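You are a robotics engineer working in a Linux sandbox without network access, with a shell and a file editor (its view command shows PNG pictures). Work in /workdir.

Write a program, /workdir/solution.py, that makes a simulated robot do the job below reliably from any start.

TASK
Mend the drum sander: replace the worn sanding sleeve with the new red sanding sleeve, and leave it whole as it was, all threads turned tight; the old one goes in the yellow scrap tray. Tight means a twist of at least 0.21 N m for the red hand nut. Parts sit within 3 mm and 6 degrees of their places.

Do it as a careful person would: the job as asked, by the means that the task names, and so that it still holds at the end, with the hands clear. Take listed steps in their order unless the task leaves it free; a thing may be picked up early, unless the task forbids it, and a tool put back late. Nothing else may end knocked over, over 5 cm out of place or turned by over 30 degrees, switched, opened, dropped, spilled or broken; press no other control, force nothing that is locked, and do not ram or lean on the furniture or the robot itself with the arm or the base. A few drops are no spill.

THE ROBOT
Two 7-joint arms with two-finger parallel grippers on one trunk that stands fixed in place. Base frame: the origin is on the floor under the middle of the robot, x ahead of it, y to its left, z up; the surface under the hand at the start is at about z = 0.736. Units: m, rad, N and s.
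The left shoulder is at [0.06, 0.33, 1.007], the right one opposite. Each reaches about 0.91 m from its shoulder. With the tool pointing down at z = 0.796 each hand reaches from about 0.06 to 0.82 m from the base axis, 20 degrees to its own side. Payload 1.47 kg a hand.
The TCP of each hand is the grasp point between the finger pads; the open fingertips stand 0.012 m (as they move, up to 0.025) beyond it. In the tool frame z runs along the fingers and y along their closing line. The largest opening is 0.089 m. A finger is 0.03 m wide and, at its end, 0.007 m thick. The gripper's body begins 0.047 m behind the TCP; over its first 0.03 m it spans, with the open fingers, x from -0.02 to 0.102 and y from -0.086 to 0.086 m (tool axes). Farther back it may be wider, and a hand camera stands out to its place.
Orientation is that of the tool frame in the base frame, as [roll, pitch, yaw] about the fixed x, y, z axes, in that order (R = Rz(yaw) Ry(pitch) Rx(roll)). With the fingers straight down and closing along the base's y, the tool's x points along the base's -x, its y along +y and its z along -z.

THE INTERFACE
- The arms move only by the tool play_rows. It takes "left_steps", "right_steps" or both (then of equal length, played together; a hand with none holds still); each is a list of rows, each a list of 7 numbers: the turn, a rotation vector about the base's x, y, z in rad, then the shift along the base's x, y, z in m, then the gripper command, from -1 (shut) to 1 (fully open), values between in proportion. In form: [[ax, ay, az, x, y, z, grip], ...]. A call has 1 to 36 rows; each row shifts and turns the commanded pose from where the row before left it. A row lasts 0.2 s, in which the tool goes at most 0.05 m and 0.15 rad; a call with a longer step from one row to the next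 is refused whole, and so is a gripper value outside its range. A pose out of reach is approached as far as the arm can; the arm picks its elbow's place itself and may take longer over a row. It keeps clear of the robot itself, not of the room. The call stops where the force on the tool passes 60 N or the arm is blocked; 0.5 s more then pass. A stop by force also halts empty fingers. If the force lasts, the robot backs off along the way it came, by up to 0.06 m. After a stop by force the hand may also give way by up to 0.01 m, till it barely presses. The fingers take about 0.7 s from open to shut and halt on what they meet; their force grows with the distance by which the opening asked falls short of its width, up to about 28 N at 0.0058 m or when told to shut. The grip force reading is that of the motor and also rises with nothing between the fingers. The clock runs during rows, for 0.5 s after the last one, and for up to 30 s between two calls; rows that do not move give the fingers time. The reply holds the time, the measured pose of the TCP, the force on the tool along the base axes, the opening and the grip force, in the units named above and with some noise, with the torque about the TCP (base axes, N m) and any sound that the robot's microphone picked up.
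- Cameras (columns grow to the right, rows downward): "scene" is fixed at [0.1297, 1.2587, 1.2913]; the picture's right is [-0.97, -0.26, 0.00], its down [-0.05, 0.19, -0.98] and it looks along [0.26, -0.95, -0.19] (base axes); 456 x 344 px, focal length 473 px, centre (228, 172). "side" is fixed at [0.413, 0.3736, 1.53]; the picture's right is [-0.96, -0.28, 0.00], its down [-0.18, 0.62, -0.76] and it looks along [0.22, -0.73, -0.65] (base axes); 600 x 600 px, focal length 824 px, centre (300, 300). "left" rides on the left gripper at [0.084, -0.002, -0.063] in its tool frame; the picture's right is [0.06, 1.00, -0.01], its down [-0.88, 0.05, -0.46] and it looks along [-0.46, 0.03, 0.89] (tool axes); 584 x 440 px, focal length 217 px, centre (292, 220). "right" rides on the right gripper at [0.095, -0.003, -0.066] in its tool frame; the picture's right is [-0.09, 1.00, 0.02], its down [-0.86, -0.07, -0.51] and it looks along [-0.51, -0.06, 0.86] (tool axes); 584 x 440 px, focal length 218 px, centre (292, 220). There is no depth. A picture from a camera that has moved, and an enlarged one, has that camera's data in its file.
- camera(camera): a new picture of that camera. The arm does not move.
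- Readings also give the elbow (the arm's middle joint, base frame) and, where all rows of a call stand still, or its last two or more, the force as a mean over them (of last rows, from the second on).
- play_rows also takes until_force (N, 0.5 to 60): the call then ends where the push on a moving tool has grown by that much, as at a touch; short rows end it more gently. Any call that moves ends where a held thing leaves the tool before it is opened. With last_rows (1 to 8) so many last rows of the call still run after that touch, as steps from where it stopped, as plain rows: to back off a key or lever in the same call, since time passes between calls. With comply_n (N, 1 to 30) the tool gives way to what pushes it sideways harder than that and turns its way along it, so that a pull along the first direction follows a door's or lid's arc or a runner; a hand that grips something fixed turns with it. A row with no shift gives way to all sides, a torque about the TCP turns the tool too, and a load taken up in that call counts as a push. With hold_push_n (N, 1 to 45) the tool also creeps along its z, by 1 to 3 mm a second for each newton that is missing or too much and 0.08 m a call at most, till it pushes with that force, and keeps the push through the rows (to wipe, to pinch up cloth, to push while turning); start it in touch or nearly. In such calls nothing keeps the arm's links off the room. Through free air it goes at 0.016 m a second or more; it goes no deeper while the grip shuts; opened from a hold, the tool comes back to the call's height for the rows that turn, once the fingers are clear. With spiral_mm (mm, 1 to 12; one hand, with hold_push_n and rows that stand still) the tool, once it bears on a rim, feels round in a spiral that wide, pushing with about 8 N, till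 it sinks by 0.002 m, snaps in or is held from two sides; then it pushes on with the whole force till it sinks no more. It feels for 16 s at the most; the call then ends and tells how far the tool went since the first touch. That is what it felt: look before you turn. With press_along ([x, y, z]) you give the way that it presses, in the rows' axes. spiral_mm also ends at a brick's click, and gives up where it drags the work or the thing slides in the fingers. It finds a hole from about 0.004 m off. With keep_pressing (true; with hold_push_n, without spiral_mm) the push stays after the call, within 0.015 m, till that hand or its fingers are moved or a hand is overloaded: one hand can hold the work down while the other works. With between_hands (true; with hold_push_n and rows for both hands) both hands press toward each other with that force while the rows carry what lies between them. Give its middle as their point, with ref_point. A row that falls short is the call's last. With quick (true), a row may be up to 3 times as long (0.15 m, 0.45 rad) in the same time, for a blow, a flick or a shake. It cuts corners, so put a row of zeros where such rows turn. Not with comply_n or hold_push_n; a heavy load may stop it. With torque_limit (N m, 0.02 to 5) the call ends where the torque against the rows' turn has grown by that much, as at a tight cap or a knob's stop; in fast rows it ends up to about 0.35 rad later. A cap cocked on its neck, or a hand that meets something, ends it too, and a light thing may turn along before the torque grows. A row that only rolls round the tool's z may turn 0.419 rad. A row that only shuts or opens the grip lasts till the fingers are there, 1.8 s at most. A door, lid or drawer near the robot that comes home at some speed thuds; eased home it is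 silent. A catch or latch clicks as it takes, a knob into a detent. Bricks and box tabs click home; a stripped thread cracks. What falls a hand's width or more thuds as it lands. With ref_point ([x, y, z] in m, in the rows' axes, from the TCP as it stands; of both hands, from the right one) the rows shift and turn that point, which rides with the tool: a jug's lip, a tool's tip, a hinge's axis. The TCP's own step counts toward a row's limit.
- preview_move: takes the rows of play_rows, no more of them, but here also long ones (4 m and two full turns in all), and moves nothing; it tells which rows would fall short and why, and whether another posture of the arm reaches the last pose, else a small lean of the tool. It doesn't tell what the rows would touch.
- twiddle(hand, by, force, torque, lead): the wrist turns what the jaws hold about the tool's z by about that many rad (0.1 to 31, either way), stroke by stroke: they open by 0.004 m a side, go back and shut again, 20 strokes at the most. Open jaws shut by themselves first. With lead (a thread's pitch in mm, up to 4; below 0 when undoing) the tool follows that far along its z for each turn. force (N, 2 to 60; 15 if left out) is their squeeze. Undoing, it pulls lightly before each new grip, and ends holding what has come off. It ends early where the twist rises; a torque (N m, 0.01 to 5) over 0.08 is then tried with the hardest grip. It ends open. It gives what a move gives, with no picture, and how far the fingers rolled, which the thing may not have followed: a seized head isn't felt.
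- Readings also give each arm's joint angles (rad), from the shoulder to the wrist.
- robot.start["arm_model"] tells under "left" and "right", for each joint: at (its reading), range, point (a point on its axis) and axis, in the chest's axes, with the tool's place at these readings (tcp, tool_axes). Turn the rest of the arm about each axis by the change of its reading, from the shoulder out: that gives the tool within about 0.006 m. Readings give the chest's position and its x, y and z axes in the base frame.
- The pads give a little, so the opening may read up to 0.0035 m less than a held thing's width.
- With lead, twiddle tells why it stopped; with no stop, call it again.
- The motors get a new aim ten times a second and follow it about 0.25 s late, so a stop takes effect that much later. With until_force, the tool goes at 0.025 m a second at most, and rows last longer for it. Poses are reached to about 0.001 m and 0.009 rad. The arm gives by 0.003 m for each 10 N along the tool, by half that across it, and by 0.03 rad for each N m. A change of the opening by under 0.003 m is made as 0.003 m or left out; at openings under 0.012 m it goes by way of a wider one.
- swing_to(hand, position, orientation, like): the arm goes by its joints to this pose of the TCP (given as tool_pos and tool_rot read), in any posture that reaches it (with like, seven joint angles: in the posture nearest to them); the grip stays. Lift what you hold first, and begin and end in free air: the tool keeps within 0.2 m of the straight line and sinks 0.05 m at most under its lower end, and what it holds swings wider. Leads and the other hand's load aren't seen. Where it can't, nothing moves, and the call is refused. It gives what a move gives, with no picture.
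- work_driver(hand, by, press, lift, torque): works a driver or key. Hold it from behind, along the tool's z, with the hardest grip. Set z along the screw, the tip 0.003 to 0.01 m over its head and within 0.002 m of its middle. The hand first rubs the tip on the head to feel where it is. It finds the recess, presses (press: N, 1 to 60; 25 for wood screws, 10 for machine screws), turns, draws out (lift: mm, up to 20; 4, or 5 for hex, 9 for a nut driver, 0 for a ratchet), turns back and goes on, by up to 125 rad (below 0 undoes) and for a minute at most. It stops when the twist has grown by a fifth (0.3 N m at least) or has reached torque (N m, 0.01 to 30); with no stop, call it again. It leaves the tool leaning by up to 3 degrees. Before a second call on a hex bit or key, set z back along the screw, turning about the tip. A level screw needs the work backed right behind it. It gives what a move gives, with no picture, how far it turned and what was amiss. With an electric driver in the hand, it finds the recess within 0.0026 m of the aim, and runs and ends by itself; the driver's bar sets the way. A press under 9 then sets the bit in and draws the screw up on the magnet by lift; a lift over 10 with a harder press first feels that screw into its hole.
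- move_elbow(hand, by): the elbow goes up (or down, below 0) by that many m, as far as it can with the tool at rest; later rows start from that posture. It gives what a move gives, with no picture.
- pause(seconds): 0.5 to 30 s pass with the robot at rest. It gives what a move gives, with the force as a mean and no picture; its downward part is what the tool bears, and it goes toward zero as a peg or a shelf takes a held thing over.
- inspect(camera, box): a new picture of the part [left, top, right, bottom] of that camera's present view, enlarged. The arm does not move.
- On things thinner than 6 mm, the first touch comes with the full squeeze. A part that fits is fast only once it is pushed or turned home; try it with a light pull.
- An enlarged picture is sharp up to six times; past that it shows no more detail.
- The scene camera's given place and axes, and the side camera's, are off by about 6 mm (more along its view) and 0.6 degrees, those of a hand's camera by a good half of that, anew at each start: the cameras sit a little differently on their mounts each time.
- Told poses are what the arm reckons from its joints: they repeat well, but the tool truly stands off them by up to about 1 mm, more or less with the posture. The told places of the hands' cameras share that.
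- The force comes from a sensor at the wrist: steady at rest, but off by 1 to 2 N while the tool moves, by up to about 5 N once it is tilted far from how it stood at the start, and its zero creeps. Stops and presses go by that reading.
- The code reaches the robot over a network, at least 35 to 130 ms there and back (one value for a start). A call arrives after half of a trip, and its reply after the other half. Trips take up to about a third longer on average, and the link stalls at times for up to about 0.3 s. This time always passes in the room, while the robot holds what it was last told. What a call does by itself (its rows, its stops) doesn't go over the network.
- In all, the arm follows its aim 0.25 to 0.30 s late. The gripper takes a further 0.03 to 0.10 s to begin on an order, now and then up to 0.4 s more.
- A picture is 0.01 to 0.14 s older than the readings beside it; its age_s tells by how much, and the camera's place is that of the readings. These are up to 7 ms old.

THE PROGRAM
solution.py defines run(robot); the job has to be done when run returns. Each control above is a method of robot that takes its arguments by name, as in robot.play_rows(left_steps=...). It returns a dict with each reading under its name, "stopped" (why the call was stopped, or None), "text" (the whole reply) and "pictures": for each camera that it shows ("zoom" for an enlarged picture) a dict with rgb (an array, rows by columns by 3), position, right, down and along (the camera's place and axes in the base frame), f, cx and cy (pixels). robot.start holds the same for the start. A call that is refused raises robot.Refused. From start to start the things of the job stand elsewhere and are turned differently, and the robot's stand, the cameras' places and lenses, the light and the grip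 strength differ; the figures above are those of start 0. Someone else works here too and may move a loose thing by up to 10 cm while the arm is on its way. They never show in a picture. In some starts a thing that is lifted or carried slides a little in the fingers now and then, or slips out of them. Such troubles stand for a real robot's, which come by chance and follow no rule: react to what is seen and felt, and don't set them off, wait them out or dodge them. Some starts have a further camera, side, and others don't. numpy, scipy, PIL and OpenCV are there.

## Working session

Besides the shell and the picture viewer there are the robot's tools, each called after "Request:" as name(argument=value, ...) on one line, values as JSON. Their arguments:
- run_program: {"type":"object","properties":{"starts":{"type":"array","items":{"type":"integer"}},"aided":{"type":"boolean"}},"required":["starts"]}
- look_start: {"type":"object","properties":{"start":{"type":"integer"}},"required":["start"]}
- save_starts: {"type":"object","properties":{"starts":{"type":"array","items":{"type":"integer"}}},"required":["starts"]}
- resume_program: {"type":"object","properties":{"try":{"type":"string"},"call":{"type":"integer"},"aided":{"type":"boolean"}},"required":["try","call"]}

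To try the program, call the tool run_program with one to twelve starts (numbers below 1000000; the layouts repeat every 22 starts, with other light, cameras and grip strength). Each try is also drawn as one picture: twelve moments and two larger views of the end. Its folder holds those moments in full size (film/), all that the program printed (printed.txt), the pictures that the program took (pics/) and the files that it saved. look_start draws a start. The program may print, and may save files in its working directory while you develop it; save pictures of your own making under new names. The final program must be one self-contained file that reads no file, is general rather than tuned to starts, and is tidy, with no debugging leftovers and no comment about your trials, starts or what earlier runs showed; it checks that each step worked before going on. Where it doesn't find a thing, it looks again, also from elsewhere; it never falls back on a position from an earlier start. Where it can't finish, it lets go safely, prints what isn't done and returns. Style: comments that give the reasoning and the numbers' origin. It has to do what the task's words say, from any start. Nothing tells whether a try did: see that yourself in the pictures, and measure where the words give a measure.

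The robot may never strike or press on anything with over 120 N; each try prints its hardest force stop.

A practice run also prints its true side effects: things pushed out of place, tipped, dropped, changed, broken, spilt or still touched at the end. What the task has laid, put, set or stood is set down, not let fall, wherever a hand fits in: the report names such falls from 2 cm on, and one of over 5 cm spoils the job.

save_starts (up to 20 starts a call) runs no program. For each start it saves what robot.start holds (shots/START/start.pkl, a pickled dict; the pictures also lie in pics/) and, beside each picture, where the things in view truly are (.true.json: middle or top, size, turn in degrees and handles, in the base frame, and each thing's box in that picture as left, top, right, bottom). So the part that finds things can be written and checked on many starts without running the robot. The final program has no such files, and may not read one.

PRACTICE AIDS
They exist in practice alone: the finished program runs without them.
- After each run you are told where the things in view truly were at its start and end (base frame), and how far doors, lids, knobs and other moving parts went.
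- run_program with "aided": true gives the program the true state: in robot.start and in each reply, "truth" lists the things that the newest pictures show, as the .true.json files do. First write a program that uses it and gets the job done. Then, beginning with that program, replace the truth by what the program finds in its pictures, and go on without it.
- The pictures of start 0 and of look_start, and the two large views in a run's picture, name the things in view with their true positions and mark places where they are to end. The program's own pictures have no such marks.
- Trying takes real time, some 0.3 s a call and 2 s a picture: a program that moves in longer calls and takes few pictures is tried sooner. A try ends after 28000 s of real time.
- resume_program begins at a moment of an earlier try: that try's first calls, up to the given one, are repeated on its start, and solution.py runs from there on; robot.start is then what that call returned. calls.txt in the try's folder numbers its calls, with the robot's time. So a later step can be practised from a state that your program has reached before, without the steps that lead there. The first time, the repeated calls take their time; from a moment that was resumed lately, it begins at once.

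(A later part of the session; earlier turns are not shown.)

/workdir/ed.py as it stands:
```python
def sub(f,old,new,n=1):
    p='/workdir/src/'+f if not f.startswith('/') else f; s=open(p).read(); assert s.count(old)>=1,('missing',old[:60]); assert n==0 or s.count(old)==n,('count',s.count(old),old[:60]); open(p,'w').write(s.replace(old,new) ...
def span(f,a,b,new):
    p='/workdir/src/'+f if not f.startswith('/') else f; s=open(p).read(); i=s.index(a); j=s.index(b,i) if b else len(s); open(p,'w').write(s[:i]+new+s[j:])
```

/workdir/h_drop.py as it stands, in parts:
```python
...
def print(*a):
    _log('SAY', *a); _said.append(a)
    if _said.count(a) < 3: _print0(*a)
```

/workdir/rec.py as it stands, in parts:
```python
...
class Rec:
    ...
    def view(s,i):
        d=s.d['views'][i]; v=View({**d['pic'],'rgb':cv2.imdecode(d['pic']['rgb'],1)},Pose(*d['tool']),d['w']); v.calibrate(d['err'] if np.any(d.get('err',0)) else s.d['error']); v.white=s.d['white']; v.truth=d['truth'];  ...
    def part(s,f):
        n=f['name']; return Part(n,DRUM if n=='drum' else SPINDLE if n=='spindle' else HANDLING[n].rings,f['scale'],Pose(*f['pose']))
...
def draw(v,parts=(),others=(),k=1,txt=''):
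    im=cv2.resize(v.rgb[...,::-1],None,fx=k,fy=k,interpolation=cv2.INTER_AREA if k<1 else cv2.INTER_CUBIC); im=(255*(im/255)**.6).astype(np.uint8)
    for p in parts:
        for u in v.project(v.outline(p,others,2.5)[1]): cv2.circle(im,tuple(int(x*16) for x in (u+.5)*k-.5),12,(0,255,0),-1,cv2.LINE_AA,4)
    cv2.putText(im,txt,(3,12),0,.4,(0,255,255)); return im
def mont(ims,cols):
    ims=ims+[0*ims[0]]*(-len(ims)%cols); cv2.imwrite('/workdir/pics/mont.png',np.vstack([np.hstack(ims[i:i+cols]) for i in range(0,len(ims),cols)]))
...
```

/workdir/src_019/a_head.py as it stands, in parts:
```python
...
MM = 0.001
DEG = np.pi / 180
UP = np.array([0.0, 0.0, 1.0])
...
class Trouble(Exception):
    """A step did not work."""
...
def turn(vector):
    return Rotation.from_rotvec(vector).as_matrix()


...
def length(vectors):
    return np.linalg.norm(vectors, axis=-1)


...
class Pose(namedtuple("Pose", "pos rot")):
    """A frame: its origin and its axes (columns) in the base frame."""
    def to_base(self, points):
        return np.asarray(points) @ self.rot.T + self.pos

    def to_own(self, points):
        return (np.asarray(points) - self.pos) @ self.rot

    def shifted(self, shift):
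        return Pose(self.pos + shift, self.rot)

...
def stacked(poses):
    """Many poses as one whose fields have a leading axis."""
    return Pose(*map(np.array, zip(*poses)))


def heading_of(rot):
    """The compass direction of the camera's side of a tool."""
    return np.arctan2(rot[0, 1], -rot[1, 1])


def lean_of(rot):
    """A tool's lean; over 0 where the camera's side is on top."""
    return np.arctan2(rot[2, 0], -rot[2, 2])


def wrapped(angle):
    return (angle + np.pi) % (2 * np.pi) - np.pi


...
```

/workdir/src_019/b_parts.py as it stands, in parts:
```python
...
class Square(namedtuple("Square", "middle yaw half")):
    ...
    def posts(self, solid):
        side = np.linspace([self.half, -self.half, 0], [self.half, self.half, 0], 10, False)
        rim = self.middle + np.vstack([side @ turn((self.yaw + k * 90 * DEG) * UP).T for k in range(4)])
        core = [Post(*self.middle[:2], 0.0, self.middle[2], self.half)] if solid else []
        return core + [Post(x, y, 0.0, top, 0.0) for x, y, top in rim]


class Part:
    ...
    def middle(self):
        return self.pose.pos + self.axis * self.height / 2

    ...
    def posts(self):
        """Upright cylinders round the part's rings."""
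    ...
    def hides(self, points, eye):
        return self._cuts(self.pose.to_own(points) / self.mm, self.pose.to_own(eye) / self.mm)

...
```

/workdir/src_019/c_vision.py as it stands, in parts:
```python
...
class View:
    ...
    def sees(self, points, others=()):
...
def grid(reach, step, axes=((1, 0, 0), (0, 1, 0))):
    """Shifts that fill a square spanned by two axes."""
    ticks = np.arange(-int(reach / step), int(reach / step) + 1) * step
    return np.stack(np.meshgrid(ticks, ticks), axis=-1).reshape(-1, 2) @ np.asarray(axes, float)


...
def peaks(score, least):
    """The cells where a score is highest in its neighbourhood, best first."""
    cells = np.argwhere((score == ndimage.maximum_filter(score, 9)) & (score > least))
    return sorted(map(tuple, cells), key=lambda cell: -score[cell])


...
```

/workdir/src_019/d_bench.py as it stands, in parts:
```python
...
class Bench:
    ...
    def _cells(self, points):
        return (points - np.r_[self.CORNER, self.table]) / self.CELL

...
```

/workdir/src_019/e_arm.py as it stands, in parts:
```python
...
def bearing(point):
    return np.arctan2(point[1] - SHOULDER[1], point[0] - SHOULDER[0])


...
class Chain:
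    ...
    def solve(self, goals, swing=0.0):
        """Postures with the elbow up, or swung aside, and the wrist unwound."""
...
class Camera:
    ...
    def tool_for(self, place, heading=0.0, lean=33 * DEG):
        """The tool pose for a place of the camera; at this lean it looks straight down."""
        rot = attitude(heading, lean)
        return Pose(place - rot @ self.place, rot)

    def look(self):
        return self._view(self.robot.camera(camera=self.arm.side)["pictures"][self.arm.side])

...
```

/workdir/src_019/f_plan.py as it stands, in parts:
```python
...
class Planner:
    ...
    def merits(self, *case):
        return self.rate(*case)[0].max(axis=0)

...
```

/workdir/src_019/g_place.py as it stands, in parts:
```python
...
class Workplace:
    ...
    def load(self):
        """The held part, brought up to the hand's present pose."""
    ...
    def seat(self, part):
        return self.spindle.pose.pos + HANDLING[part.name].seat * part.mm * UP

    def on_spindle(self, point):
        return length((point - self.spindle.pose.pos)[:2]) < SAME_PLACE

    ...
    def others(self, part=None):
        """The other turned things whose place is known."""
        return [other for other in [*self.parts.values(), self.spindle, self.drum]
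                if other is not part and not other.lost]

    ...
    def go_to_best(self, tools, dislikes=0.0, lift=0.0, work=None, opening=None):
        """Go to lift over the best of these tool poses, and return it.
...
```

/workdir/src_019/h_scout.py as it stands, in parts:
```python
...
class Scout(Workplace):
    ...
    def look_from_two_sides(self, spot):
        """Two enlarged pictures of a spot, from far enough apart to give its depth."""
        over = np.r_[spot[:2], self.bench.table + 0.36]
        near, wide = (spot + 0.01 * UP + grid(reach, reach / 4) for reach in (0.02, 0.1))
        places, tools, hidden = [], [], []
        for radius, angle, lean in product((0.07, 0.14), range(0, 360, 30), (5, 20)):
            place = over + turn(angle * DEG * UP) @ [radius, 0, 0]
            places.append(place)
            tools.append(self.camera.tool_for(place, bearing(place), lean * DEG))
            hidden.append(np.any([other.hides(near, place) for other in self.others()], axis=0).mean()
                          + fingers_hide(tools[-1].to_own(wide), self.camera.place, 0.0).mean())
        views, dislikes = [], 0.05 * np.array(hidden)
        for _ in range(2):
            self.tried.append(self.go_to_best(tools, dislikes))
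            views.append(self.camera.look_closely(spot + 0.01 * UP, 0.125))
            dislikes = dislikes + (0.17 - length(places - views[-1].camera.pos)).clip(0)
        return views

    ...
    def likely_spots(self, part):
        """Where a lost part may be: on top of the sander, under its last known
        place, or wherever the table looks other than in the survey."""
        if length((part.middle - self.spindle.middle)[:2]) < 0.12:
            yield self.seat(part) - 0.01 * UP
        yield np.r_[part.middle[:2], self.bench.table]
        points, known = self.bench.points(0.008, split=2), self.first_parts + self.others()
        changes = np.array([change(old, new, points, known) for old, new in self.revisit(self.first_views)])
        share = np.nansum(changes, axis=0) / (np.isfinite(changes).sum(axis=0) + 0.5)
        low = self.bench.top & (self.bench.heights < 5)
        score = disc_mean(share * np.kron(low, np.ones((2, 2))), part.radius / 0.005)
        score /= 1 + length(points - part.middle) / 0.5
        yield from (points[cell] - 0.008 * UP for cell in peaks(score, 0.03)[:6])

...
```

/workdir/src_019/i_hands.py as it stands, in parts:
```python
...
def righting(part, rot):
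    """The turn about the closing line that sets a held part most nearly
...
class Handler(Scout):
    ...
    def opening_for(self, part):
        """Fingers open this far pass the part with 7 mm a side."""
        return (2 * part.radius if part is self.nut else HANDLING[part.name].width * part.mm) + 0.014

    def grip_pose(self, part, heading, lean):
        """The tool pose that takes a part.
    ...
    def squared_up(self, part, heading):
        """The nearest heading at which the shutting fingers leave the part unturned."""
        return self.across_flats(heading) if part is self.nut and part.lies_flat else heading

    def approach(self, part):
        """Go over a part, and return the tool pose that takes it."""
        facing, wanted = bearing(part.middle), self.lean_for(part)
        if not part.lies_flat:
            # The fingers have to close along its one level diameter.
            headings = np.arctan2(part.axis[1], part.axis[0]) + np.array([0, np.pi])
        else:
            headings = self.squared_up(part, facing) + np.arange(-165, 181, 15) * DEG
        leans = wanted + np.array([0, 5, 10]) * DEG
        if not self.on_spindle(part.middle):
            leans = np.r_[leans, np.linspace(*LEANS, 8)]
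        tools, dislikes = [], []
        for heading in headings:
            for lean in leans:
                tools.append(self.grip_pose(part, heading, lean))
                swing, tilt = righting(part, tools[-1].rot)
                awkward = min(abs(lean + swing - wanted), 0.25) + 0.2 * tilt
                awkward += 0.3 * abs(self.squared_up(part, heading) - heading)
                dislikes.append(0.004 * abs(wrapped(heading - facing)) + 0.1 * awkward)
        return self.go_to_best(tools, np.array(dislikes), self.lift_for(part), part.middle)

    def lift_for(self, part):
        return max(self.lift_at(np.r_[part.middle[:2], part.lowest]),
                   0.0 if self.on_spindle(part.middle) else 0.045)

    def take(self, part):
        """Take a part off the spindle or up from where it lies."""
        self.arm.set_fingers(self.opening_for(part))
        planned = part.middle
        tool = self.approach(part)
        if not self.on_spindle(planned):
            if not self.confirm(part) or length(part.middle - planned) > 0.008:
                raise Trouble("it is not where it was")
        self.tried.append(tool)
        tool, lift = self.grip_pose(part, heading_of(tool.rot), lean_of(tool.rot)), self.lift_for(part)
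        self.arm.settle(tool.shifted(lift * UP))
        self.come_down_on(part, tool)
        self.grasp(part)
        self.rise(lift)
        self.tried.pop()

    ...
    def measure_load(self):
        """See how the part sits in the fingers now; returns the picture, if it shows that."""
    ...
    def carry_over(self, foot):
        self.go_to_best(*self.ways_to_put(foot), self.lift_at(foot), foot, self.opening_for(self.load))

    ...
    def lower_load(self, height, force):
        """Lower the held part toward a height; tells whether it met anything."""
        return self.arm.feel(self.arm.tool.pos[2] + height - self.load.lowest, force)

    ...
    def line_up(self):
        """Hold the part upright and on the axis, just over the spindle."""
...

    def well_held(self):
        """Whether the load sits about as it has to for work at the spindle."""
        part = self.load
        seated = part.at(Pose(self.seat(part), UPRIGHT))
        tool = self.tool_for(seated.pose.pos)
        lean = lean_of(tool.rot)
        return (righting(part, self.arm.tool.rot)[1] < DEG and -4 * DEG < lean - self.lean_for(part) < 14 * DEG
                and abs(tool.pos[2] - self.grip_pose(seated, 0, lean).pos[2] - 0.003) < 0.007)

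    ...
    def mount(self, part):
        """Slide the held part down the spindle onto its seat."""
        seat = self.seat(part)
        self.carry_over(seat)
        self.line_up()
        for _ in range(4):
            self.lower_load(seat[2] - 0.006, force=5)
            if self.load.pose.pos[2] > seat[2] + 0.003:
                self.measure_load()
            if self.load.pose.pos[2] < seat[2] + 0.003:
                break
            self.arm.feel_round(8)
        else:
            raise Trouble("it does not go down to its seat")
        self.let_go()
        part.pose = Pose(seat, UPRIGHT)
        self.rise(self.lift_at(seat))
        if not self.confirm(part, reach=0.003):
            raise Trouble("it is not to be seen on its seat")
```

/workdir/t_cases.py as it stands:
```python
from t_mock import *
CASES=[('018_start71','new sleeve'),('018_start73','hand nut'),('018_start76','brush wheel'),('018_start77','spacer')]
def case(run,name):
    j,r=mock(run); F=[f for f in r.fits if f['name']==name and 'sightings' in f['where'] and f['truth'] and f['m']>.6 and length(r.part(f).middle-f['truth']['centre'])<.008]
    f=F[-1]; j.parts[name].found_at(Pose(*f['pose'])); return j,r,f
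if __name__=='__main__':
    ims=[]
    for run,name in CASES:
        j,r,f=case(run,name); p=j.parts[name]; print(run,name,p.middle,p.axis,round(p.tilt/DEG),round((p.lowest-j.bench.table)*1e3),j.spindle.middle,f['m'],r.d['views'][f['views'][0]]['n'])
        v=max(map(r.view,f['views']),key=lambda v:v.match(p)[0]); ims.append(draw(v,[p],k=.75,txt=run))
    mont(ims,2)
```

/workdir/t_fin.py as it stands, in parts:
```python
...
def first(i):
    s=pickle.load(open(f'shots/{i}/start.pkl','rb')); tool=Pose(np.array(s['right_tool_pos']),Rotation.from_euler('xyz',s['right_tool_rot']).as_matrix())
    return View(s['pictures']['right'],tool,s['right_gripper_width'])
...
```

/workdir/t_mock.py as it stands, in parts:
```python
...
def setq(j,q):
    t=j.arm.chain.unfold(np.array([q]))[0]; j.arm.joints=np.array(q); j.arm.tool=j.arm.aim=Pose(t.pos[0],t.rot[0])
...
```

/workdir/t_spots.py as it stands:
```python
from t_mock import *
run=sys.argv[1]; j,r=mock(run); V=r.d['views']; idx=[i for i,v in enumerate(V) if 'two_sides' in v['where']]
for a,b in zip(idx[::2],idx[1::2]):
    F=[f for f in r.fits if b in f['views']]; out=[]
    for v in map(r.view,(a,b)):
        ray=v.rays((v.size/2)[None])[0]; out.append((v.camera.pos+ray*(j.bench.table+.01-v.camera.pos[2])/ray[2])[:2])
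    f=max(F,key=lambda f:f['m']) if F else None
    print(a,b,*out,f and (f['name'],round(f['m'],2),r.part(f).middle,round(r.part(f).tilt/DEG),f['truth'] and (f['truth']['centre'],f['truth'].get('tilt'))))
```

View /workdir/pics/mont.png

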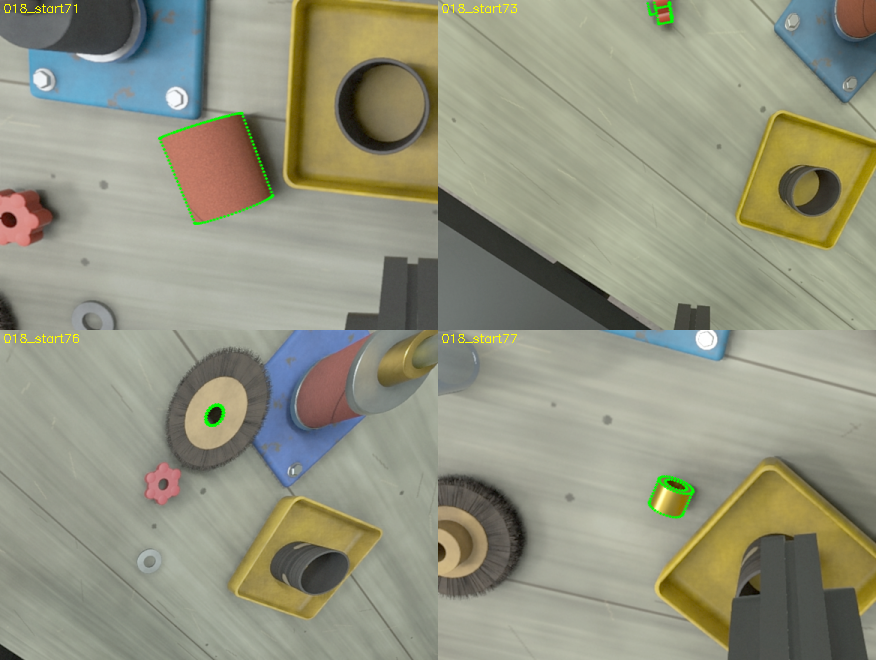

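```bash
cd /workdir && for s in 77 71; do echo == $s; grep -B12 "SAY.*met something" runs/018_start$s/log.txt | grep "^MERIT\|come_down_on>feel" | sed -E 's/.*until_for=4.0//; s/ Mz.* w/ w/; s/ q \[.*//' | awk '/MERIT/{m=$0} !/MERIT/{print m, $0}' | awk 'NR%2==0' | head -13; done
```

```text
== 77
MERIT -7 of -7  p [ 528.8 -149.3  800.9] h162 l0 F [ 0.2  0.1 -0.5] was asked; the commanded pose now lies on the row's lin
MERIT -8 of -7  p [ 540.9 -152.8  792. ] h162 l37 F [-0.2  0.5 -0.2] was asked; the commanded pose now lies on the row's lin
MERIT -7 of -7  p [ 525.9 -147.7  801.4] h-18 l3 F [-0.3 -0.1  0.1] was asked; the commanded pose now lies on the row's lin
MERIT -7 of -7  p [ 530.9 -149.5  793.9] h-18 l-20 F [ 0.2  0.4 -0.7] was asked; the commanded pose now lies on the row's lin
MERIT -7 of -7  p [ 531.2 -149.1  792.6] h-18 l-20 F [ 0.2  0.6 -0.5] was asked; the commanded pose now lies on the row's lin
MERIT -7 of -6  p [ 526.2 -147.9  792.9] h162 l-8 F [ 0.2 -0.1 -0.4] was asked; the commanded pose now lies on the row's lin
MERIT -7 of -7  p [ 525.5 -146.9  793.1] h-17 l3 F [ 0.2  0.1 -0.6] was asked; the commanded pose now lies on the row's lin
MERIT -7 of -6  p [ 531.5 -149.8  793.1] h162 l10 F [ 0.2  0.1 -0.5] was asked; the commanded pose now lies on the row's lin
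MERIT -8 of -7  p [ 526.6 -148.   792.7] h162 l-8 F [ 0.3  0.1 -0.3] was asked; the commanded pose now lies on the row's lin
MERIT -8 of -7  p [ 531.1 -149.6  793.1] h162 l10 F [ 0.4  0.1 -0.3] was asked; the commanded pose now lies on the row's lin
MERIT -7 of -7  p [ 526.2 -147.1  793.2] h-18 l-0 F [ 0.9 -0.3  0.1] was asked; the commanded pose now lies on the row's lin
MERIT -6 of -6  p [ 526.3 -147.6  793.1] h-19 l0 F [ 0.9 -0.4  0.2] was asked; the commanded pose now lies on the row's li
MERIT -7 of -7  p [ 525.2 -147.   793.2] h-18 l-0 F [ 0.9 -0.6  0.2] was asked; the commanded pose now lies on the row's li
== 71
MERIT -7 of -6  p [ 583.6 -152.   785.9] h25 l60 F [ 0.1 -0.2  1.3] was asked; the commanded pose now lies on the row's lin
MERIT -5 of -5  p [ 585.7 -151.3  788.9] h25 l37 F [-0.6 -0.8  0.7] was asked; the commanded pose now lies on the row's lin
MERIT -7 of -6  p [ 587.7 -148.3  787.5] h-155 l-20 F [ 0.  -0.2  0.7] was asked; the commanded pose now lies on the row's lin
MERIT -8 of -6  p [ 589.  -149.5  786.9] h25 l14 F [-0.2 -0.2  0.6] was asked; the commanded pose now lies on the row's lin
MERIT -8 of -6  p [ 588.2 -149.2  786.4] h25 l14 F [-0.6 -0.3  1.5] was asked; the commanded pose now lies on the row's lin
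MERIT -6 of -6  p [ 585.5 -151.5  788.7] h26 l37 F [-0.5 -0.2  0.5] was asked; the commanded pose now lies on the row's lin
MERIT -7 of -6  p [ 584.  -151.6  786. ] h26 l60 F [ 0.7 -0.2  1. ] was asked; the commanded pose now lies on the row's lin
MERIT -8 of -6  p [ 588.3 -149.4  786.7] h26 l14 F [-0.7 -0.2  0.7] was asked; the commanded pose now lies on the row's lin
MERIT -8 of -6  p [ 588.1 -148.5  787.4] h-155 l-20 F [-0.7  0.   1.5] was asked; the commanded pose now lies on the row's lin
MERIT -8 of -6  p [ 583.3 -151.8  785.6] h26 l60 F [ 0.3 -0.5 -0.1] was asked; the commanded pose now lies on the row's lin
MERIT -8 of -6  p [ 583.5 -152.   781.6] h26 l60 F [ 0.2 -0.3 -0.5] was asked; the commanded pose now lies on the row's lin
MERIT -6 of -6  p [ 585.4 -151.1  775.7] h25 l37 F [-0.6 -0.5  0.6] was asked; the commanded pose now lies on the row's li
MERIT -6 of -6  p [ 586.5 -150.9  775.8] h25 l37 F [-0.1  0.1  0. ] was asked; the commanded pose now lies on the row's li
```

```bash
cd /workdir && cat > e.py <<'E'
from ed import *
# field of view
sub('e_arm.py','''    def look(self):
''','''    def would_see(self, tool, points):
        """Which points a picture from a tool pose would show, with the fingers as they are."""
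        self.first.opening = self.arm.opening
        return self.first.sees(self.first.tool.to_base(tool.to_own(points)))

    def look(self):
''')
span('h_scout.py','        over = np.r_[spot[:2], self.bench.table + 0.36]','        views, dislikes = [], 0.05','''        over = np.r_[spot[:2], max(self.bench.table + 0.36, spot[2] + 0.27)]
        near, wide = (spot + 0.01 * UP + grid(reach, reach / 4) for reach in (0.02, 0.1))
        places, tools, hidden = [], [], []
        for radius, angle, lean in product((0.07, 0.14), range(0, 360, 30), (5, 20, 35)):
            place = over + turn(angle * DEG * UP) @ [radius, 0, 0]
            tool = self.camera.tool_for(place, bearing(place), lean * DEG)
            behind = np.any([other.hides(near, place) for other in self.others()], axis=0)
            places.append(place)
            tools.append(tool)
            hidden.append((behind | ~self.camera.would_see(tool, near)).mean()
                          + (~self.camera.would_see(tool, wide)).mean())
''')
span('h_scout.py','''        if length((part.middle - self.spindle.middle)[:2]) < 0.12:
            yield''','        points, known =','''        spots = [np.r_[part.middle[:2], self.bench.table], self.seat(part) - 0.01 * UP]
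        yield from spots[::-1] if length((part.middle - self.spindle.middle)[:2]) < 0.12 else spots
''')
sub('h_scout.py','peaks(score, 0.03)[:6])','peaks(score, 0.03)[:15])')
# sidesteps
span('i_hands.py','        tools, dislikes = [], []\n        for heading in headings:','        return self.go_to_best(tools, np.array','''        # A stray part may lie close to something; the fingers can pass it off-centre.
        sidesteps = (0, -5 * MM, 5 * MM) if self.tried and not self.on_spindle(part.middle) else (0,)
        tools, dislikes = [], []
        for heading, lean, sidestep in product(headings, leans, sidesteps):
            tool = self.grip_pose(part, heading, lean)
            swing, tilt = righting(part, tool.rot)
            awkward = min(abs(lean + swing - wanted), 0.25) + 0.2 * tilt
            awkward += 0.3 * abs(self.squared_up(part, heading) - heading)
            tools.append(tool.shifted(sidestep * tool.rot[:, 1]))
            dislikes.append(0.004 * abs(wrapped(heading - facing)) + 0.1 * awkward + 1.5 * abs(sidestep))
''')
sub('i_hands.py','''tool, lift = self.grip_pose(part, heading_of(tool.rot), lean_of(tool.rot)), self.lift_for(part)''','''tool, lift = tool.shifted(part.middle - planned), self.lift_for(part)''')
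# entry check
sub('i_hands.py','''    def well_held(self):''','''    def slip_on(self):
        """Bring the held part to the spindle, and 5 mm down over its end."""
        self.carry_over(self.seat(self.load))
        self.line_up()
        self.lower_load(self.spindle_top - 0.005, force=4)
        # A part that misses swings aside under less force than can be felt.
        self.measure_load()
        if self.load.tilt > 10 * DEG:
            raise Trouble("it missed the spindle's end")

    def well_held(self):''')
sub('i_hands.py','''        self.carry_over(seat)
        self.line_up()
        for _ in range(4):''','''        self.slip_on()
        for _ in range(4):''')
sub('j_job.py','''        self.carry_over(seat)
        self.line_up()
''','''        self.slip_on()
''')
E
python3 e.py && ./build.sh && cat > t_tight2.py <<'E'
from t_cases import *
for run,name in CASES:
    j,r,f=case(run,name); p=j.parts[name]; print(run,p.middle,p.tilt/DEG)
    Q,ok=j.arm.chain.solve(stacked([j.camera.tool_for(np.array([.55,0,1.2]))])); setq(j,Q[0]); j.arm.opening=0
    j.arm.go=lambda g:None; j.arm.swing=lambda g,q:setq(j,q) or True
    class V: pass
    def lc(m,rad):
        t=j.tried[-1]; v=V(); v.camera=Pose(t.to_base(j.camera.place),None); print('  view',v.camera.pos-m,round(lean_of(t.rot)/DEG),j.camera.would_see(t,m+grid(.1,.025)).mean().round(2)); return v
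    j.camera.look_closely=lc
    for s in (np.r_[p.middle[:2],j.bench.table],j.seat(p)-.01*UP):
        j.tried=[]; t=time.time(); j.look_from_two_sides(s)
    j.arm.opening=j.opening_for(p); r0=j.planner.rate
    def rate(tools,*a):
        m,t=r0(tools,*a); M=m.max(0); print([(round(heading_of(tools[k].rot)/DEG),round(lean_of(tools[k].rot)/DEG),round(M[k]*1e3)) for k in np.argsort(-M)[:5]]); return m,t
    j.planner.rate=rate
    try: t=j.approach(p); print('->',heading_of(t.rot)/DEG,lean_of(t.rot)/DEG,t.to_own(p.middle))
    except Trouble as e: print(e)
E
python3 t_tight2.py
```

```text
2141 solution.py
018_start71 [ 0.59 -0.15  0.76] 90.69977685473454
  view [0.12 0.07 0.35] 5 0.98
  view [-0.07 -0.12  0.35] 20 1.0
  view [ 0.12 -0.07  0.33] 5 1.0
  view [-0.07  0.12  0.33] 20 1.0
[(26, 37, -5), (26, 37, -5), (26, 49, -6), (26, 37, -6), (26, 49, -6)]
-> 25.656230649619626 14.285714285714281 [ 0.   -0.    0.01]
018_start73 [0.55 0.08 0.75] 91.05317749855577
  view [0.07 0.   0.35] 5 1.0
  view [-0.07 -0.12  0.35] 35 1.0
  view [ 0.07 -0.12  0.26] 5 1.0
  view [0.04 0.06 0.26] 5 1.0
[(-43, 60, -21), (-43, 49, -23), (-43, 60, -25), (-43, 60, -27), (-43, 49, -27)]
there is no free way for the hand
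018_start76 [ 0.61 -0.03  0.76] 157.67402208810617
  view [-0.12  0.07  0.35] 20 1.0
  view [ 0.   -0.07  0.35] 20 1.0
  view [0.   0.07 0.26] 5 1.0
  view [ 0.   -0.14  0.26] 20 1.0
[(149, -9, 15), (149, -20, 15), (149, 0, 15), (149, -20, 15), (149, -9, 14)]
-> -30.814275857883246 25.714285714285708 [ 0.   -0.    0.01]
018_start77 [ 0.53 -0.15  0.76] 90.14274213634253
  view [0.   0.07 0.35] 5 1.0
  view [ 0.07 -0.12  0.35] 5 1.0
  view [0.   0.14 0.27] 5 1.0
  view [ 0.   -0.14  0.27] 20 1.0
[(-18, 60, -4), (-18, -20, -5), (162, 14, -6), (-18, 49, -6), (-18, -9, -6)]
-> -18.452449330259828 -19.999999999999996 [0.   0.   0.02]
```

```bash
cd /workdir && cat > e.py <<'E'
from ed import *
span('i_hands.py','        # A stray part may lie close','        return self.go_to_best(tools, np.array','''        tools, dislikes = [], []
        for heading, lean in product(headings, leans):
            tools.append(self.grip_pose(part, heading, lean))
            swing, tilt = righting(part, tools[-1].rot)
            awkward = min(abs(lean + swing - wanted), 0.25) + 0.2 * tilt
            awkward += 0.3 * abs(self.squared_up(part, heading) - heading)
            dislikes.append(0.004 * abs(wrapped(heading - facing)) + 0.1 * awkward)
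''')
E
python3 e.py && ./build.sh
```

```text
2138 solution.py
```

Request:
run_program(starts=[110,111,112,113,114,115,116,117,118,119,120,121], aided=true)

```text
start 110: the program ran to its end; ended at 863 s after 486 calls; force stops 0; side effects: none; picture: runs/025_start110/film.png
truly, at the start (base frame, m): steel flange middle [0.677, -0.186, 0.762], turned -91.0 degrees; steel flange middle [0.677, -0.186, 0.829], turned -91.0 degrees; small brush wheel middle [0.677, -0.186, 0.87], turned -91.0 degrees; thick washer middle [0.677, -0.186, 0.889], turned -91.0 degrees; red sanding sleeve middle [0.508, -0.223, 0.766], turned -110.0 degrees; red hand nut middle [0.677, -0.186, 0.907], turned -129.0 degrees; worn sanding sleeve middle [0.677, -0.186, 0.795], turned -91.0 degrees; yellow scrap tray top [0.651, -0.458, 0.74], turned -93.0 degrees; short silver stud middle [0.63, 0.258, 0.752], turned -91.0 degrees
truly, at the end (base frame, m): steel flange middle [0.677, -0.186, 0.762], turned -92.0 degrees; steel flange middle [0.677, -0.185, 0.829], turned -91.0 degrees; small brush wheel middle [0.677, -0.185, 0.87], turned -91.0 degrees; thick washer middle [0.677, -0.185, 0.889], turned -88.0 degrees; red sanding sleeve middle [0.677, -0.187, 0.795], turned -111.0 degrees; red hand nut middle [0.677, -0.186, 0.903], turned 16.0 degrees; worn sanding sleeve middle [0.65, -0.46, 0.77], turned -116.0 degrees; yellow scrap tray top [0.651, -0.458, 0.74], turned -93.0 degrees
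The new sleeve is on, the nut is tight and the old sleeve is in the tray.

start 111: the program ran to its end; ended at 1136 s after 663 calls; force stops 0; side effects: none; picture: runs/025_start111/film.png
truly, at the start (base frame, m): steel flange middle [0.714, -0.244, 0.762], turned -101.0 degrees; steel flange middle [0.714, -0.244, 0.83], turned -101.0 degrees; small brush wheel middle [0.714, -0.244, 0.871], turned -101.0 degrees; thick washer middle [0.714, -0.244, 0.891], turned -101.0 degrees; red sanding sleeve middle [0.728, -0.131, 0.765], turned 85.0 degrees; red hand nut middle [0.714, -0.244, 0.908], turned 26.0 degrees; worn sanding sleeve middle [0.714, -0.244, 0.796], turned -101.0 degrees; yellow scrap tray top [0.568, -0.4, 0.74], turned 13.0 degrees; wood stain tin middle [0.596, -0.035, 0.795], turned -63.0 degrees; water bottle middle [0.517, -0.19, 0.799], turned 5.0 degrees
truly, at the end (base frame, m): steel flange middle [0.714, -0.244, 0.762], turned -101.0 degrees; steel flange middle [0.714, -0.244, 0.83], turned 143.0 degrees; small brush wheel middle [0.713, -0.244, 0.871], turned -100.0 degrees; thick washer middle [0.787, -0.298, 0.738], turned -107.0 degrees; red sanding sleeve middle [0.713, -0.244, 0.796], turned 134.0 degrees; red hand nut middle [0.636, -0.547, 0.747], turned -139.0 degrees; worn sanding sleeve middle [0.568, -0.401, 0.769], turned -112.0 degrees; yellow scrap tray top [0.568, -0.4, 0.74], turned 13.0 degrees; water bottle middle [0.517, -0.19, 0.799], turned 5.0 degrees; wood stain tin middle [0.596, -0.035, 0.795], turned -63.0 degrees
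washer: it slipped out of the fingers; trying again
flange: it slipped out of the fingers; trying again
washer: it slipped out of the fingers; trying again
washer: it slipped out of the fingers; trying again
washer: there is no free way for the hand; trying again
washer: there is no free way for the hand; trying again
washer: there is no free way for the hand; trying again
washer: there is no free way for the hand; trying again
washer: there is no free way for the hand; trying again
washer: there is no free way for the hand; trying again
washer: there is no free way for the hand; trying again
washer: there is no free way for the hand; trying again
washer: there is no free way for the hand; trying again
washer: there is no free way for the hand; trying again
washer: there is no free way for the hand; trying again
washer: there is no free way for the hand; trying again
washer: there is no free way for the hand; trying again
Stopped: the washer could not be moved.
Not done: put on the washer, screw on the hand nut.

start 112: the program ran to its end; ended at 825 s after 495 calls; force stops 0; side effects: none; picture: runs/025_start112/film.png
truly, at the start (base frame, m): steel flange middle [0.689, -0.252, 0.763], turned -94.0 degrees; steel flange middle [0.689, -0.252, 0.827], turned -94.0 degrees; brass spacer middle [0.689, -0.252, 0.84], turned -94.0 degrees; small brush wheel middle [0.689, -0.252, 0.865], turned -94.0 degrees; thick washer middle [0.689, -0.252, 0.884], turned -94.0 degrees; red sanding sleeve middle [0.481, -0.397, 0.766], turned -34.0 degrees; red hand nut middle [0.689, -0.252, 0.899], turned -126.0 degrees; worn sanding sleeve middle [0.689, -0.252, 0.794], turned -94.0 degrees; yellow scrap tray top [0.685, -0.419, 0.742], turned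 -112.0 degrees; yellow scrap tray middle [0.685, -0.419, 0.752], turned -112.0 degrees
truly, at the end (base frame, m): steel flange middle [0.689, -0.252, 0.763], turned -94.0 degrees; steel flange middle [0.689, -0.251, 0.827], turned -95.0 degrees; brass spacer middle [0.689, -0.252, 0.84], turned -96.0 degrees; small brush wheel middle [0.689, -0.252, 0.865], turned -95.0 degrees; thick washer middle [0.689, -0.252, 0.884], turned -95.0 degrees; red sanding sleeve middle [0.689, -0.252, 0.794], turned -18.0 degrees; red hand nut middle [0.689, -0.252, 0.897], turned -120.0 degrees; worn sanding sleeve middle [0.685, -0.42, 0.77], turned -109.0 degrees; yellow scrap tray top [0.686, -0.419, 0.742], turned -112.0 degrees
The new sleeve is on, the nut is tight and the old sleeve is in the tray.

start 113: the program ran to its end; ended at 881 s after 507 calls; force stops 0; side effects: none; picture: runs/025_start113/film.png
truly, at the start (base frame, m): steel flange middle [0.707, -0.283, 0.774], turned -100.0 degrees; steel flange middle [0.707, -0.283, 0.837], turned -100.0 degrees; small brush wheel middle [0.707, -0.283, 0.876], turned -100.0 degrees; thick washer middle [0.707, -0.283, 0.894], turned -100.0 degrees; red sanding sleeve middle [0.595, -0.253, 0.777], turned 67.0 degrees; red hand nut middle [0.707, -0.283, 0.907], turned -100.0 degrees; worn sanding sleeve middle [0.707, -0.283, 0.805], turned -100.0 degrees; yellow scrap tray top [0.665, -0.434, 0.753], turned 45.0 degrees
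truly, at the end (base frame, m): steel flange middle [0.707, -0.283, 0.774], turned -100.0 degrees; steel flange middle [0.707, -0.283, 0.837], turned -101.0 degrees; small brush wheel middle [0.706, -0.283, 0.876], turned -101.0 degrees; thick washer middle [0.707, -0.283, 0.894], turned -100.0 degrees; red sanding sleeve middle [0.707, -0.282, 0.805], turned 151.0 degrees; red hand nut middle [0.707, -0.283, 0.907], turned 180.0 degrees; worn sanding sleeve middle [0.665, -0.435, 0.781], turned -114.0 degrees; yellow scrap tray top [0.667, -0.434, 0.753], turned 45.0 degrees
The new sleeve is on, the nut is tight and the old sleeve is in the tray.

start 114: the program ran to its end; ended at 830 s after 480 calls; force stops 0; side effects: none; picture: runs/025_start114/film.png
truly, at the start (base frame, m): steel flange middle [0.672, -0.08, 0.763], turned -90.0 degrees; steel flange middle [0.672, -0.08, 0.83], turned -90.0 degrees; small brush wheel middle [0.672, -0.08, 0.87], turned -90.0 degrees; thick washer middle [0.672, -0.08, 0.889], turned -90.0 degrees; red sanding sleeve middle [0.661, -0.224, 0.767], turned 33.0 degrees; red hand nut middle [0.672, -0.08, 0.906], turned -101.0 degrees; worn sanding sleeve middle [0.672, -0.08, 0.796], turned -90.0 degrees; yellow scrap tray top [0.659, -0.358, 0.742], turned -96.0 degrees; yellow scrap tray middle [0.659, -0.358, 0.753], turned -96.0 degrees; wood stain tin middle [0.662, 0.218, 0.797], turned 96.0 degrees
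truly, at the end (base frame, m): steel flange middle [0.672, -0.08, 0.764], turned -88.0 degrees; steel flange middle [0.672, -0.08, 0.83], turned -88.0 degrees; small brush wheel middle [0.672, -0.08, 0.87], turned -88.0 degrees; thick washer middle [0.672, -0.08, 0.889], turned -88.0 degrees; red sanding sleeve middle [0.673, -0.08, 0.796], turned 33.0 degrees; red hand nut middle [0.672, -0.08, 0.903], turned 7.0 degrees; worn sanding sleeve middle [0.66, -0.357, 0.771], turned -115.0 degrees; yellow scrap tray top [0.66, -0.359, 0.742], turned -96.0 degrees
The new sleeve is on, the nut is tight and the old sleeve is in the tray.

start 115: the program ran to its end; ended at 1634 s after 775 calls; force stops 0; side effects: none; picture: runs/025_start115/film.png
truly, at the start (base frame, m): steel flange middle [0.675, -0.066, 0.759], turned -90.0 degrees; steel flange middle [0.675, -0.066, 0.826], turned -90.0 degrees; small brush wheel middle [0.675, -0.066, 0.866], turned -90.0 degrees; thick washer middle [0.675, -0.066, 0.886], turned -90.0 degrees; red sanding sleeve middle [0.517, -0.151, 0.763], turned -13.0 degrees; red hand nut middle [0.675, -0.066, 0.903], turned -28.0 degrees; worn sanding sleeve middle [0.675, -0.066, 0.792], turned -90.0 degrees; yellow scrap tray top [0.645, -0.243, 0.738], turned -90.0 degrees
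truly, at the end (base frame, m): steel flange middle [0.675, -0.065, 0.759], turned -88.0 degrees; steel flange middle [0.675, -0.066, 0.826], turned -85.0 degrees; small brush wheel middle [0.675, -0.066, 0.866], turned -89.0 degrees; thick washer middle [0.675, -0.066, 0.886], turned -72.0 degrees; red sanding sleeve middle [0.675, -0.065, 0.792], turned -11.0 degrees; red hand nut middle [0.675, -0.066, 0.9], turned -101.0 degrees; worn sanding sleeve middle [0.643, -0.244, 0.767], turned -99.0 degrees; yellow scrap tray top [0.645, -0.243, 0.738], turned -90.0 degrees; water bottle middle [0.646, 0.124, 0.797], turned -155.0 degrees
hand nut: it slipped out of the fingers; trying again
hand nut: it does not stand upright where it was put; trying again
hand nut: it does not stand upright where it was put; trying again
hand nut: it slipped out of the fingers; trying again
washer: it slipped out of the fingers; trying again
The new sleeve is on, the nut is tight and the old sleeve is in the tray.

start 116: the program ran to its end; ended at 900 s after 499 calls; force stops 0; side effects: none; picture: runs/025_start116/film.png
truly, at the start (base frame, m): steel flange middle [0.646, -0.023, 0.771], turned -90.0 degrees; steel flange middle [0.646, -0.023, 0.838], turned -90.0 degrees; brass spacer middle [0.646, -0.023, 0.851], turned -90.0 degrees; small brush wheel middle [0.646, -0.023, 0.878], turned -90.0 degrees; thick washer middle [0.646, -0.023, 0.897], turned -90.0 degrees; red sanding sleeve middle [0.678, 0.069, 0.775], turned -142.0 degrees; red hand nut middle [0.646, -0.023, 0.914], turned 173.0 degrees; worn sanding sleeve middle [0.646, -0.023, 0.804], turned -90.0 degrees; yellow scrap tray top [0.621, -0.307, 0.75], turned -96.0 degrees
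truly, at the end (base frame, m): steel flange middle [0.646, -0.023, 0.771], turned -90.0 degrees; steel flange middle [0.646, -0.024, 0.838], turned -90.0 degrees; brass spacer middle [0.646, -0.023, 0.851], turned -89.0 degrees; small brush wheel middle [0.646, -0.023, 0.878], turned -90.0 degrees; thick washer middle [0.646, -0.023, 0.897], turned -90.0 degrees; red sanding sleeve middle [0.646, -0.024, 0.804], turned -72.0 degrees; red hand nut middle [0.646, -0.023, 0.911], turned -112.0 degrees; worn sanding sleeve middle [0.622, -0.306, 0.779], turned -116.0 degrees; yellow scrap tray top [0.621, -0.307, 0.75], turned -96.0 degrees
The new sleeve is on, the nut is tight and the old sleeve is in the tray.

start 117: the program ran to its end; ended at 809 s after 459 calls; force stops 0; side effects: none; picture: runs/025_start117/film.png
truly, at the start (base frame, m): steel flange middle [0.664, -0.08, 0.758], turned -89.0 degrees; steel flange middle [0.664, -0.08, 0.823], turned -89.0 degrees; small brush wheel middle [0.664, -0.08, 0.862], turned -89.0 degrees; thick washer middle [0.664, -0.08, 0.881], turned -89.0 degrees; red sanding sleeve middle [0.705, -0.258, 0.761], turned 22.0 degrees; red hand nut middle [0.664, -0.08, 0.897], turned 72.0 degrees; worn sanding sleeve middle [0.664, -0.08, 0.79], turned -89.0 degrees; yellow scrap tray top [0.517, -0.164, 0.737], turned 113.0 degrees; glue bottle middle [0.592, 0.111, 0.821], turned 96.0 degrees
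truly, at the end (base frame, m): steel flange middle [0.665, -0.08, 0.758], turned -89.0 degrees; steel flange middle [0.664, -0.08, 0.823], turned -88.0 degrees; small brush wheel middle [0.664, -0.08, 0.862], turned -88.0 degrees; thick washer middle [0.665, -0.08, 0.881], turned -88.0 degrees; red sanding sleeve middle [0.664, -0.08, 0.79], turned 37.0 degrees; red hand nut middle [0.664, -0.08, 0.894], turned -169.0 degrees; worn sanding sleeve middle [0.517, -0.165, 0.765], turned -91.0 degrees; yellow scrap tray top [0.517, -0.164, 0.737], turned 113.0 degrees; yellow scrap tray middle [0.517, -0.164, 0.747], turned 113.0 degrees; glue bottle middle [0.592, 0.111, 0.821], turned 96.0 degrees; water bottle middle [0.476, -0.417, 0.796], turned 58.0 degrees
The new sleeve is on, the nut is tight and the old sleeve is in the tray.

start 118: the program ran to its end; ended at 1123 s after 635 calls; force stops 0; side effects: none; picture: runs/025_start118/film.png
truly, at the start (base frame, m): steel flange middle [0.668, 0.009, 0.761], turned -86.0 degrees; steel flange middle [0.668, 0.009, 0.826], turned -86.0 degrees; brass spacer middle [0.668, 0.009, 0.839], turned -86.0 degrees; small brush wheel middle [0.668, 0.009, 0.865], turned -86.0 degrees; thick washer middle [0.668, 0.009, 0.883], turned -86.0 degrees; red sanding sleeve middle [0.59, -0.08, 0.764], turned 175.0 degrees; red hand nut middle [0.668, 0.009, 0.897], turned -86.0 degrees; worn sanding sleeve middle [0.668, 0.009, 0.793], turned -86.0 degrees; yellow scrap tray top [0.686, -0.29, 0.74], turned -100.0 degrees; water bottle middle [0.447, -0.411, 0.799], turned -54.0 degrees; wood stain tin middle [0.625, 0.224, 0.795], turned -160.0 degrees
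truly, at the end (base frame, m): steel flange middle [0.668, 0.009, 0.761], turned -86.0 degrees; steel flange middle [0.668, 0.009, 0.826], turned -76.0 degrees; brass spacer middle [0.669, 0.009, 0.839], turned -85.0 degrees; small brush wheel middle [0.669, 0.009, 0.865], turned -85.0 degrees; thick washer middle [0.669, 0.009, 0.883], turned -86.0 degrees; red sanding sleeve middle [0.668, 0.009, 0.793], turned 178.0 degrees; red hand nut middle [0.668, 0.009, 0.897], turned -76.0 degrees; worn sanding sleeve middle [0.685, -0.293, 0.768], turned -126.0 degrees; yellow scrap tray top [0.687, -0.289, 0.74], turned -100.0 degrees; wood stain tin middle [0.625, 0.224, 0.795], turned -160.0 degrees
The new sleeve is on, the nut is tight and the old sleeve is in the tray.

start 119: the program ran to its end; ended at 961 s after 540 calls; force stops 0; side effects: none; picture: runs/025_start119/film.png
truly, at the start (base frame, m): steel flange middle [0.686, -0.038, 0.765], turned -85.0 degrees; steel flange middle [0.686, -0.038, 0.83], turned -85.0 degrees; small brush wheel middle [0.686, -0.038, 0.869], turned -85.0 degrees; thick washer middle [0.686, -0.038, 0.888], turned -85.0 degrees; red sanding sleeve middle [0.581, -0.183, 0.768], turned 136.0 degrees; red hand nut middle [0.686, -0.038, 0.904], turned 33.0 degrees; worn sanding sleeve middle [0.686, -0.038, 0.797], turned -85.0 degrees; yellow scrap tray top [0.707, -0.283, 0.744], turned -90.0 degrees
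truly, at the end (base frame, m): steel flange middle [0.686, -0.038, 0.765], turned -85.0 degrees; steel flange middle [0.685, -0.038, 0.83], turned -85.0 degrees; small brush wheel middle [0.686, -0.038, 0.869], turned -82.0 degrees; thick washer middle [0.686, -0.038, 0.888], turned -82.0 degrees; red sanding sleeve middle [0.686, -0.039, 0.797], turned 145.0 degrees; red hand nut middle [0.686, -0.038, 0.902], turned -130.0 degrees; worn sanding sleeve middle [0.707, -0.282, 0.773], turned -106.0 degrees; yellow scrap tray top [0.707, -0.283, 0.744], turned -90.0 degrees
The new sleeve is on, the nut is tight and the old sleeve is in the tray.

start 120: the program ran to its end; ended at 869 s after 478 calls; force stops 0; side effects: none; picture: runs/025_start120/film.png
truly, at the start (base frame, m): steel flange middle [0.682, -0.101, 0.764], turned -96.0 degrees; steel flange middle [0.682, -0.101, 0.827], turned -96.0 degrees; brass spacer middle [0.682, -0.101, 0.84], turned -96.0 degrees; small brush wheel middle [0.682, -0.101, 0.865], turned -96.0 degrees; thick washer middle [0.682, -0.101, 0.884], turned -96.0 degrees; red sanding sleeve middle [0.742, -0.201, 0.768], turned -64.0 degrees; red hand nut middle [0.682, -0.101, 0.897], turned -96.0 degrees; worn sanding sleeve middle [0.682, -0.101, 0.795], turned -96.0 degrees; yellow scrap tray top [0.575, -0.228, 0.744], turned 17.0 degrees; glue bottle middle [0.685, 0.067, 0.828], turned -100.0 degrees
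truly, at the end (base frame, m): steel flange middle [0.682, -0.1, 0.764], turned -95.0 degrees; steel flange middle [0.682, -0.101, 0.827], turned -76.0 degrees; brass spacer middle [0.682, -0.101, 0.84], turned -96.0 degrees; small brush wheel middle [0.682, -0.101, 0.865], turned -95.0 degrees; thick washer middle [0.682, -0.101, 0.884], turned -95.0 degrees; red sanding sleeve middle [0.682, -0.1, 0.795], turned -70.0 degrees; red hand nut middle [0.682, -0.101, 0.897], turned -70.0 degrees; worn sanding sleeve middle [0.575, -0.23, 0.771], turned -105.0 degrees; yellow scrap tray top [0.575, -0.228, 0.744], turned 17.0 degrees; yellow scrap tray middle [0.575, -0.228, 0.754], turned 17.0 degrees; glue bottle middle [0.685, 0.067, 0.828], turned -100.0 degrees
flange: the fingers did not get it; trying again
The new sleeve is on, the nut is tight and the old sleeve is in the tray.

start 121: the program ran to its end; ended at 903 s after 511 calls; force stops 0; side effects: none; picture: runs/025_start121/film.png
truly, at the start (base frame, m): steel flange middle [0.686, -0.129, 0.772], turned -99.0 degrees; steel flange middle [0.686, -0.129, 0.835], turned -99.0 degrees; brass spacer middle [0.686, -0.129, 0.848], turned -99.0 degrees; small brush wheel middle [0.686, -0.129, 0.874], turned -99.0 degrees; thick washer middle [0.686, -0.129, 0.892], turned -99.0 degrees; red sanding sleeve middle [0.755, -0.249, 0.775], turned 172.0 degrees; red hand nut middle [0.686, -0.129, 0.905], turned -99.0 degrees; worn sanding sleeve middle [0.686, -0.129, 0.803], turned -99.0 degrees; yellow scrap tray top [0.483, -0.219, 0.752], turned 53.0 degrees; water bottle middle [0.604, 0.007, 0.811], turned -21.0 degrees; yellow scrap tray middle [0.483, -0.219, 0.762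], turned 53.0 degrees
truly, at the end (base frame, m): steel flange middle [0.687, -0.129, 0.772], turned -99.0 degrees; steel flange middle [0.687, -0.129, 0.835], turned -56.0 degrees; brass spacer middle [0.687, -0.129, 0.848], turned -99.0 degrees; small brush wheel middle [0.686, -0.129, 0.874], turned -99.0 degrees; thick washer middle [0.687, -0.129, 0.892], turned -98.0 degrees; red sanding sleeve middle [0.687, -0.129, 0.803], turned -175.0 degrees; red hand nut middle [0.686, -0.129, 0.905], turned -149.0 degrees; worn sanding sleeve middle [0.482, -0.22, 0.779], turned -102.0 degrees; yellow scrap tray top [0.483, -0.219, 0.752], turned 53.0 degrees; water bottle middle [0.604, 0.007, 0.811], turned -21.0 degrees; yellow scrap tray middle [0.483, -0.219, 0.762], turned 53.0 degrees
flange: it slipped out of the fingers; trying again
The new sleeve is on, the nut is tight and the old sleeve is in the tray.
```

```bash
cd /workdir
cat > t_tight2.py <<'E'
from t_cases import *
run,name=sys.argv[1:3]
j,r,f=case(run,name); p=j.parts[name]; print(run,p.middle,p.tilt/DEG,f['views'])
Q,ok=j.arm.chain.solve(stacked([j.camera.tool_for(np.array([.55,0,1.2]))])); setq(j,Q[0]); j.arm.opening=0
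j.arm.go=lambda g:None; j.arm.swing=lambda g,q:setq(j,q) or True
j.arm.opening=j.opening_for(p)
leans=range(-30,61,10); print('   ',list(leans))
for h in range(-180,180,30):
    print('%4d'%h,np.round(1000*j.planner.merits([j.grip_pose(p,h*DEG,l*DEG) for l in leans],j.lift_for(p),j.arm.opening,j.posts(but_at=p.middle))).clip(-99).astype(int))
try: t=j.approach(p); print('->',heading_of(t.rot)/DEG,lean_of(t.rot)/DEG,t.to_own(p.middle))
except Trouble as e: print(e)
c=np.rint(j.bench._cells(p.middle)).astype(int); print(j.bench.heights[c[0]-2:c[0]+16:2,c[1]-8:c[1]+9:2][::-1,::-1])
mont([draw(r.view(i),[p],k=.7) for i in f['views']],2)
E
python3 t_tight2.py 025_start111 washer; grep -c regrip_nut.*sight runs/025_*/log.txt | tr '\n' ' ' | sed 's/runs.025_//g; s/.log.txt//g'
```

```text
025_start111 [ 0.79 -0.3   0.74] 3.94351199462139 [128, 129]
    [-30, -20, -10, 0, 10, 20, 30, 40, 50, 60]
-180 [-89 -78 -50 -99 -99 -99 -99 -99 -99 -99]
-150 [-47 -51 -46 -99 -99 -99 -99 -99 -99 -99]
-120 [-51 -50 -49 -99 -99 -99 -99 -99 -99 -99]
 -90 [-99 -99 -99 -99 -99 -99 -99 -99 -99 -99]
 -60 [-99 -99 -99 -99 -64 -79 -89 -85 -84 -92]
 -30 [-99 -99 -99 -99 -70 -73 -89 -99 -99 -98]
   0 [-99 -99 -99 -99 -74 -76 -88 -84 -75 -77]
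  30 [-99 -99 -99 -99 -46 -51 -47 -44 -43 -62]
  60 [-99 -99 -99 -99 -49 -50 -51 -52 -53 -44]
  90 [-99 -99 -99 -99 -99 -99 -99 -99 -99 -99]
 120 [-89 -79 -64 -99 -99 -99 -99 -99 -99 -99]
 150 [-89 -73 -64 -99 -99 -99 -99 -99 -99 -99]
there is no free way for the hand
[[30 30 30 30 30 30  0  0  0]
 [30 30 30 30 30 30  0  0  0]
 [11 11 13 13 13 30 13  0  0]
 [ 8  9 10 11 12 13 14 15  0]
 [ 6  6  7  7  9 10 10 14  0]
 [ 2  3  3  4  6  8  9 10  0]
 [ 1  1  1  2  5  4  6  7  0]
 [ 0  0  0  0  1  1  1  0  0]
 [ 0  0  0  0  0  0  0  0  0]]
start110:19 start111:9 start112:18 start113:21 start114:17 start115:20 start116:19 start117:17 start118:35 start119:27 start120:19 start121:21 
```

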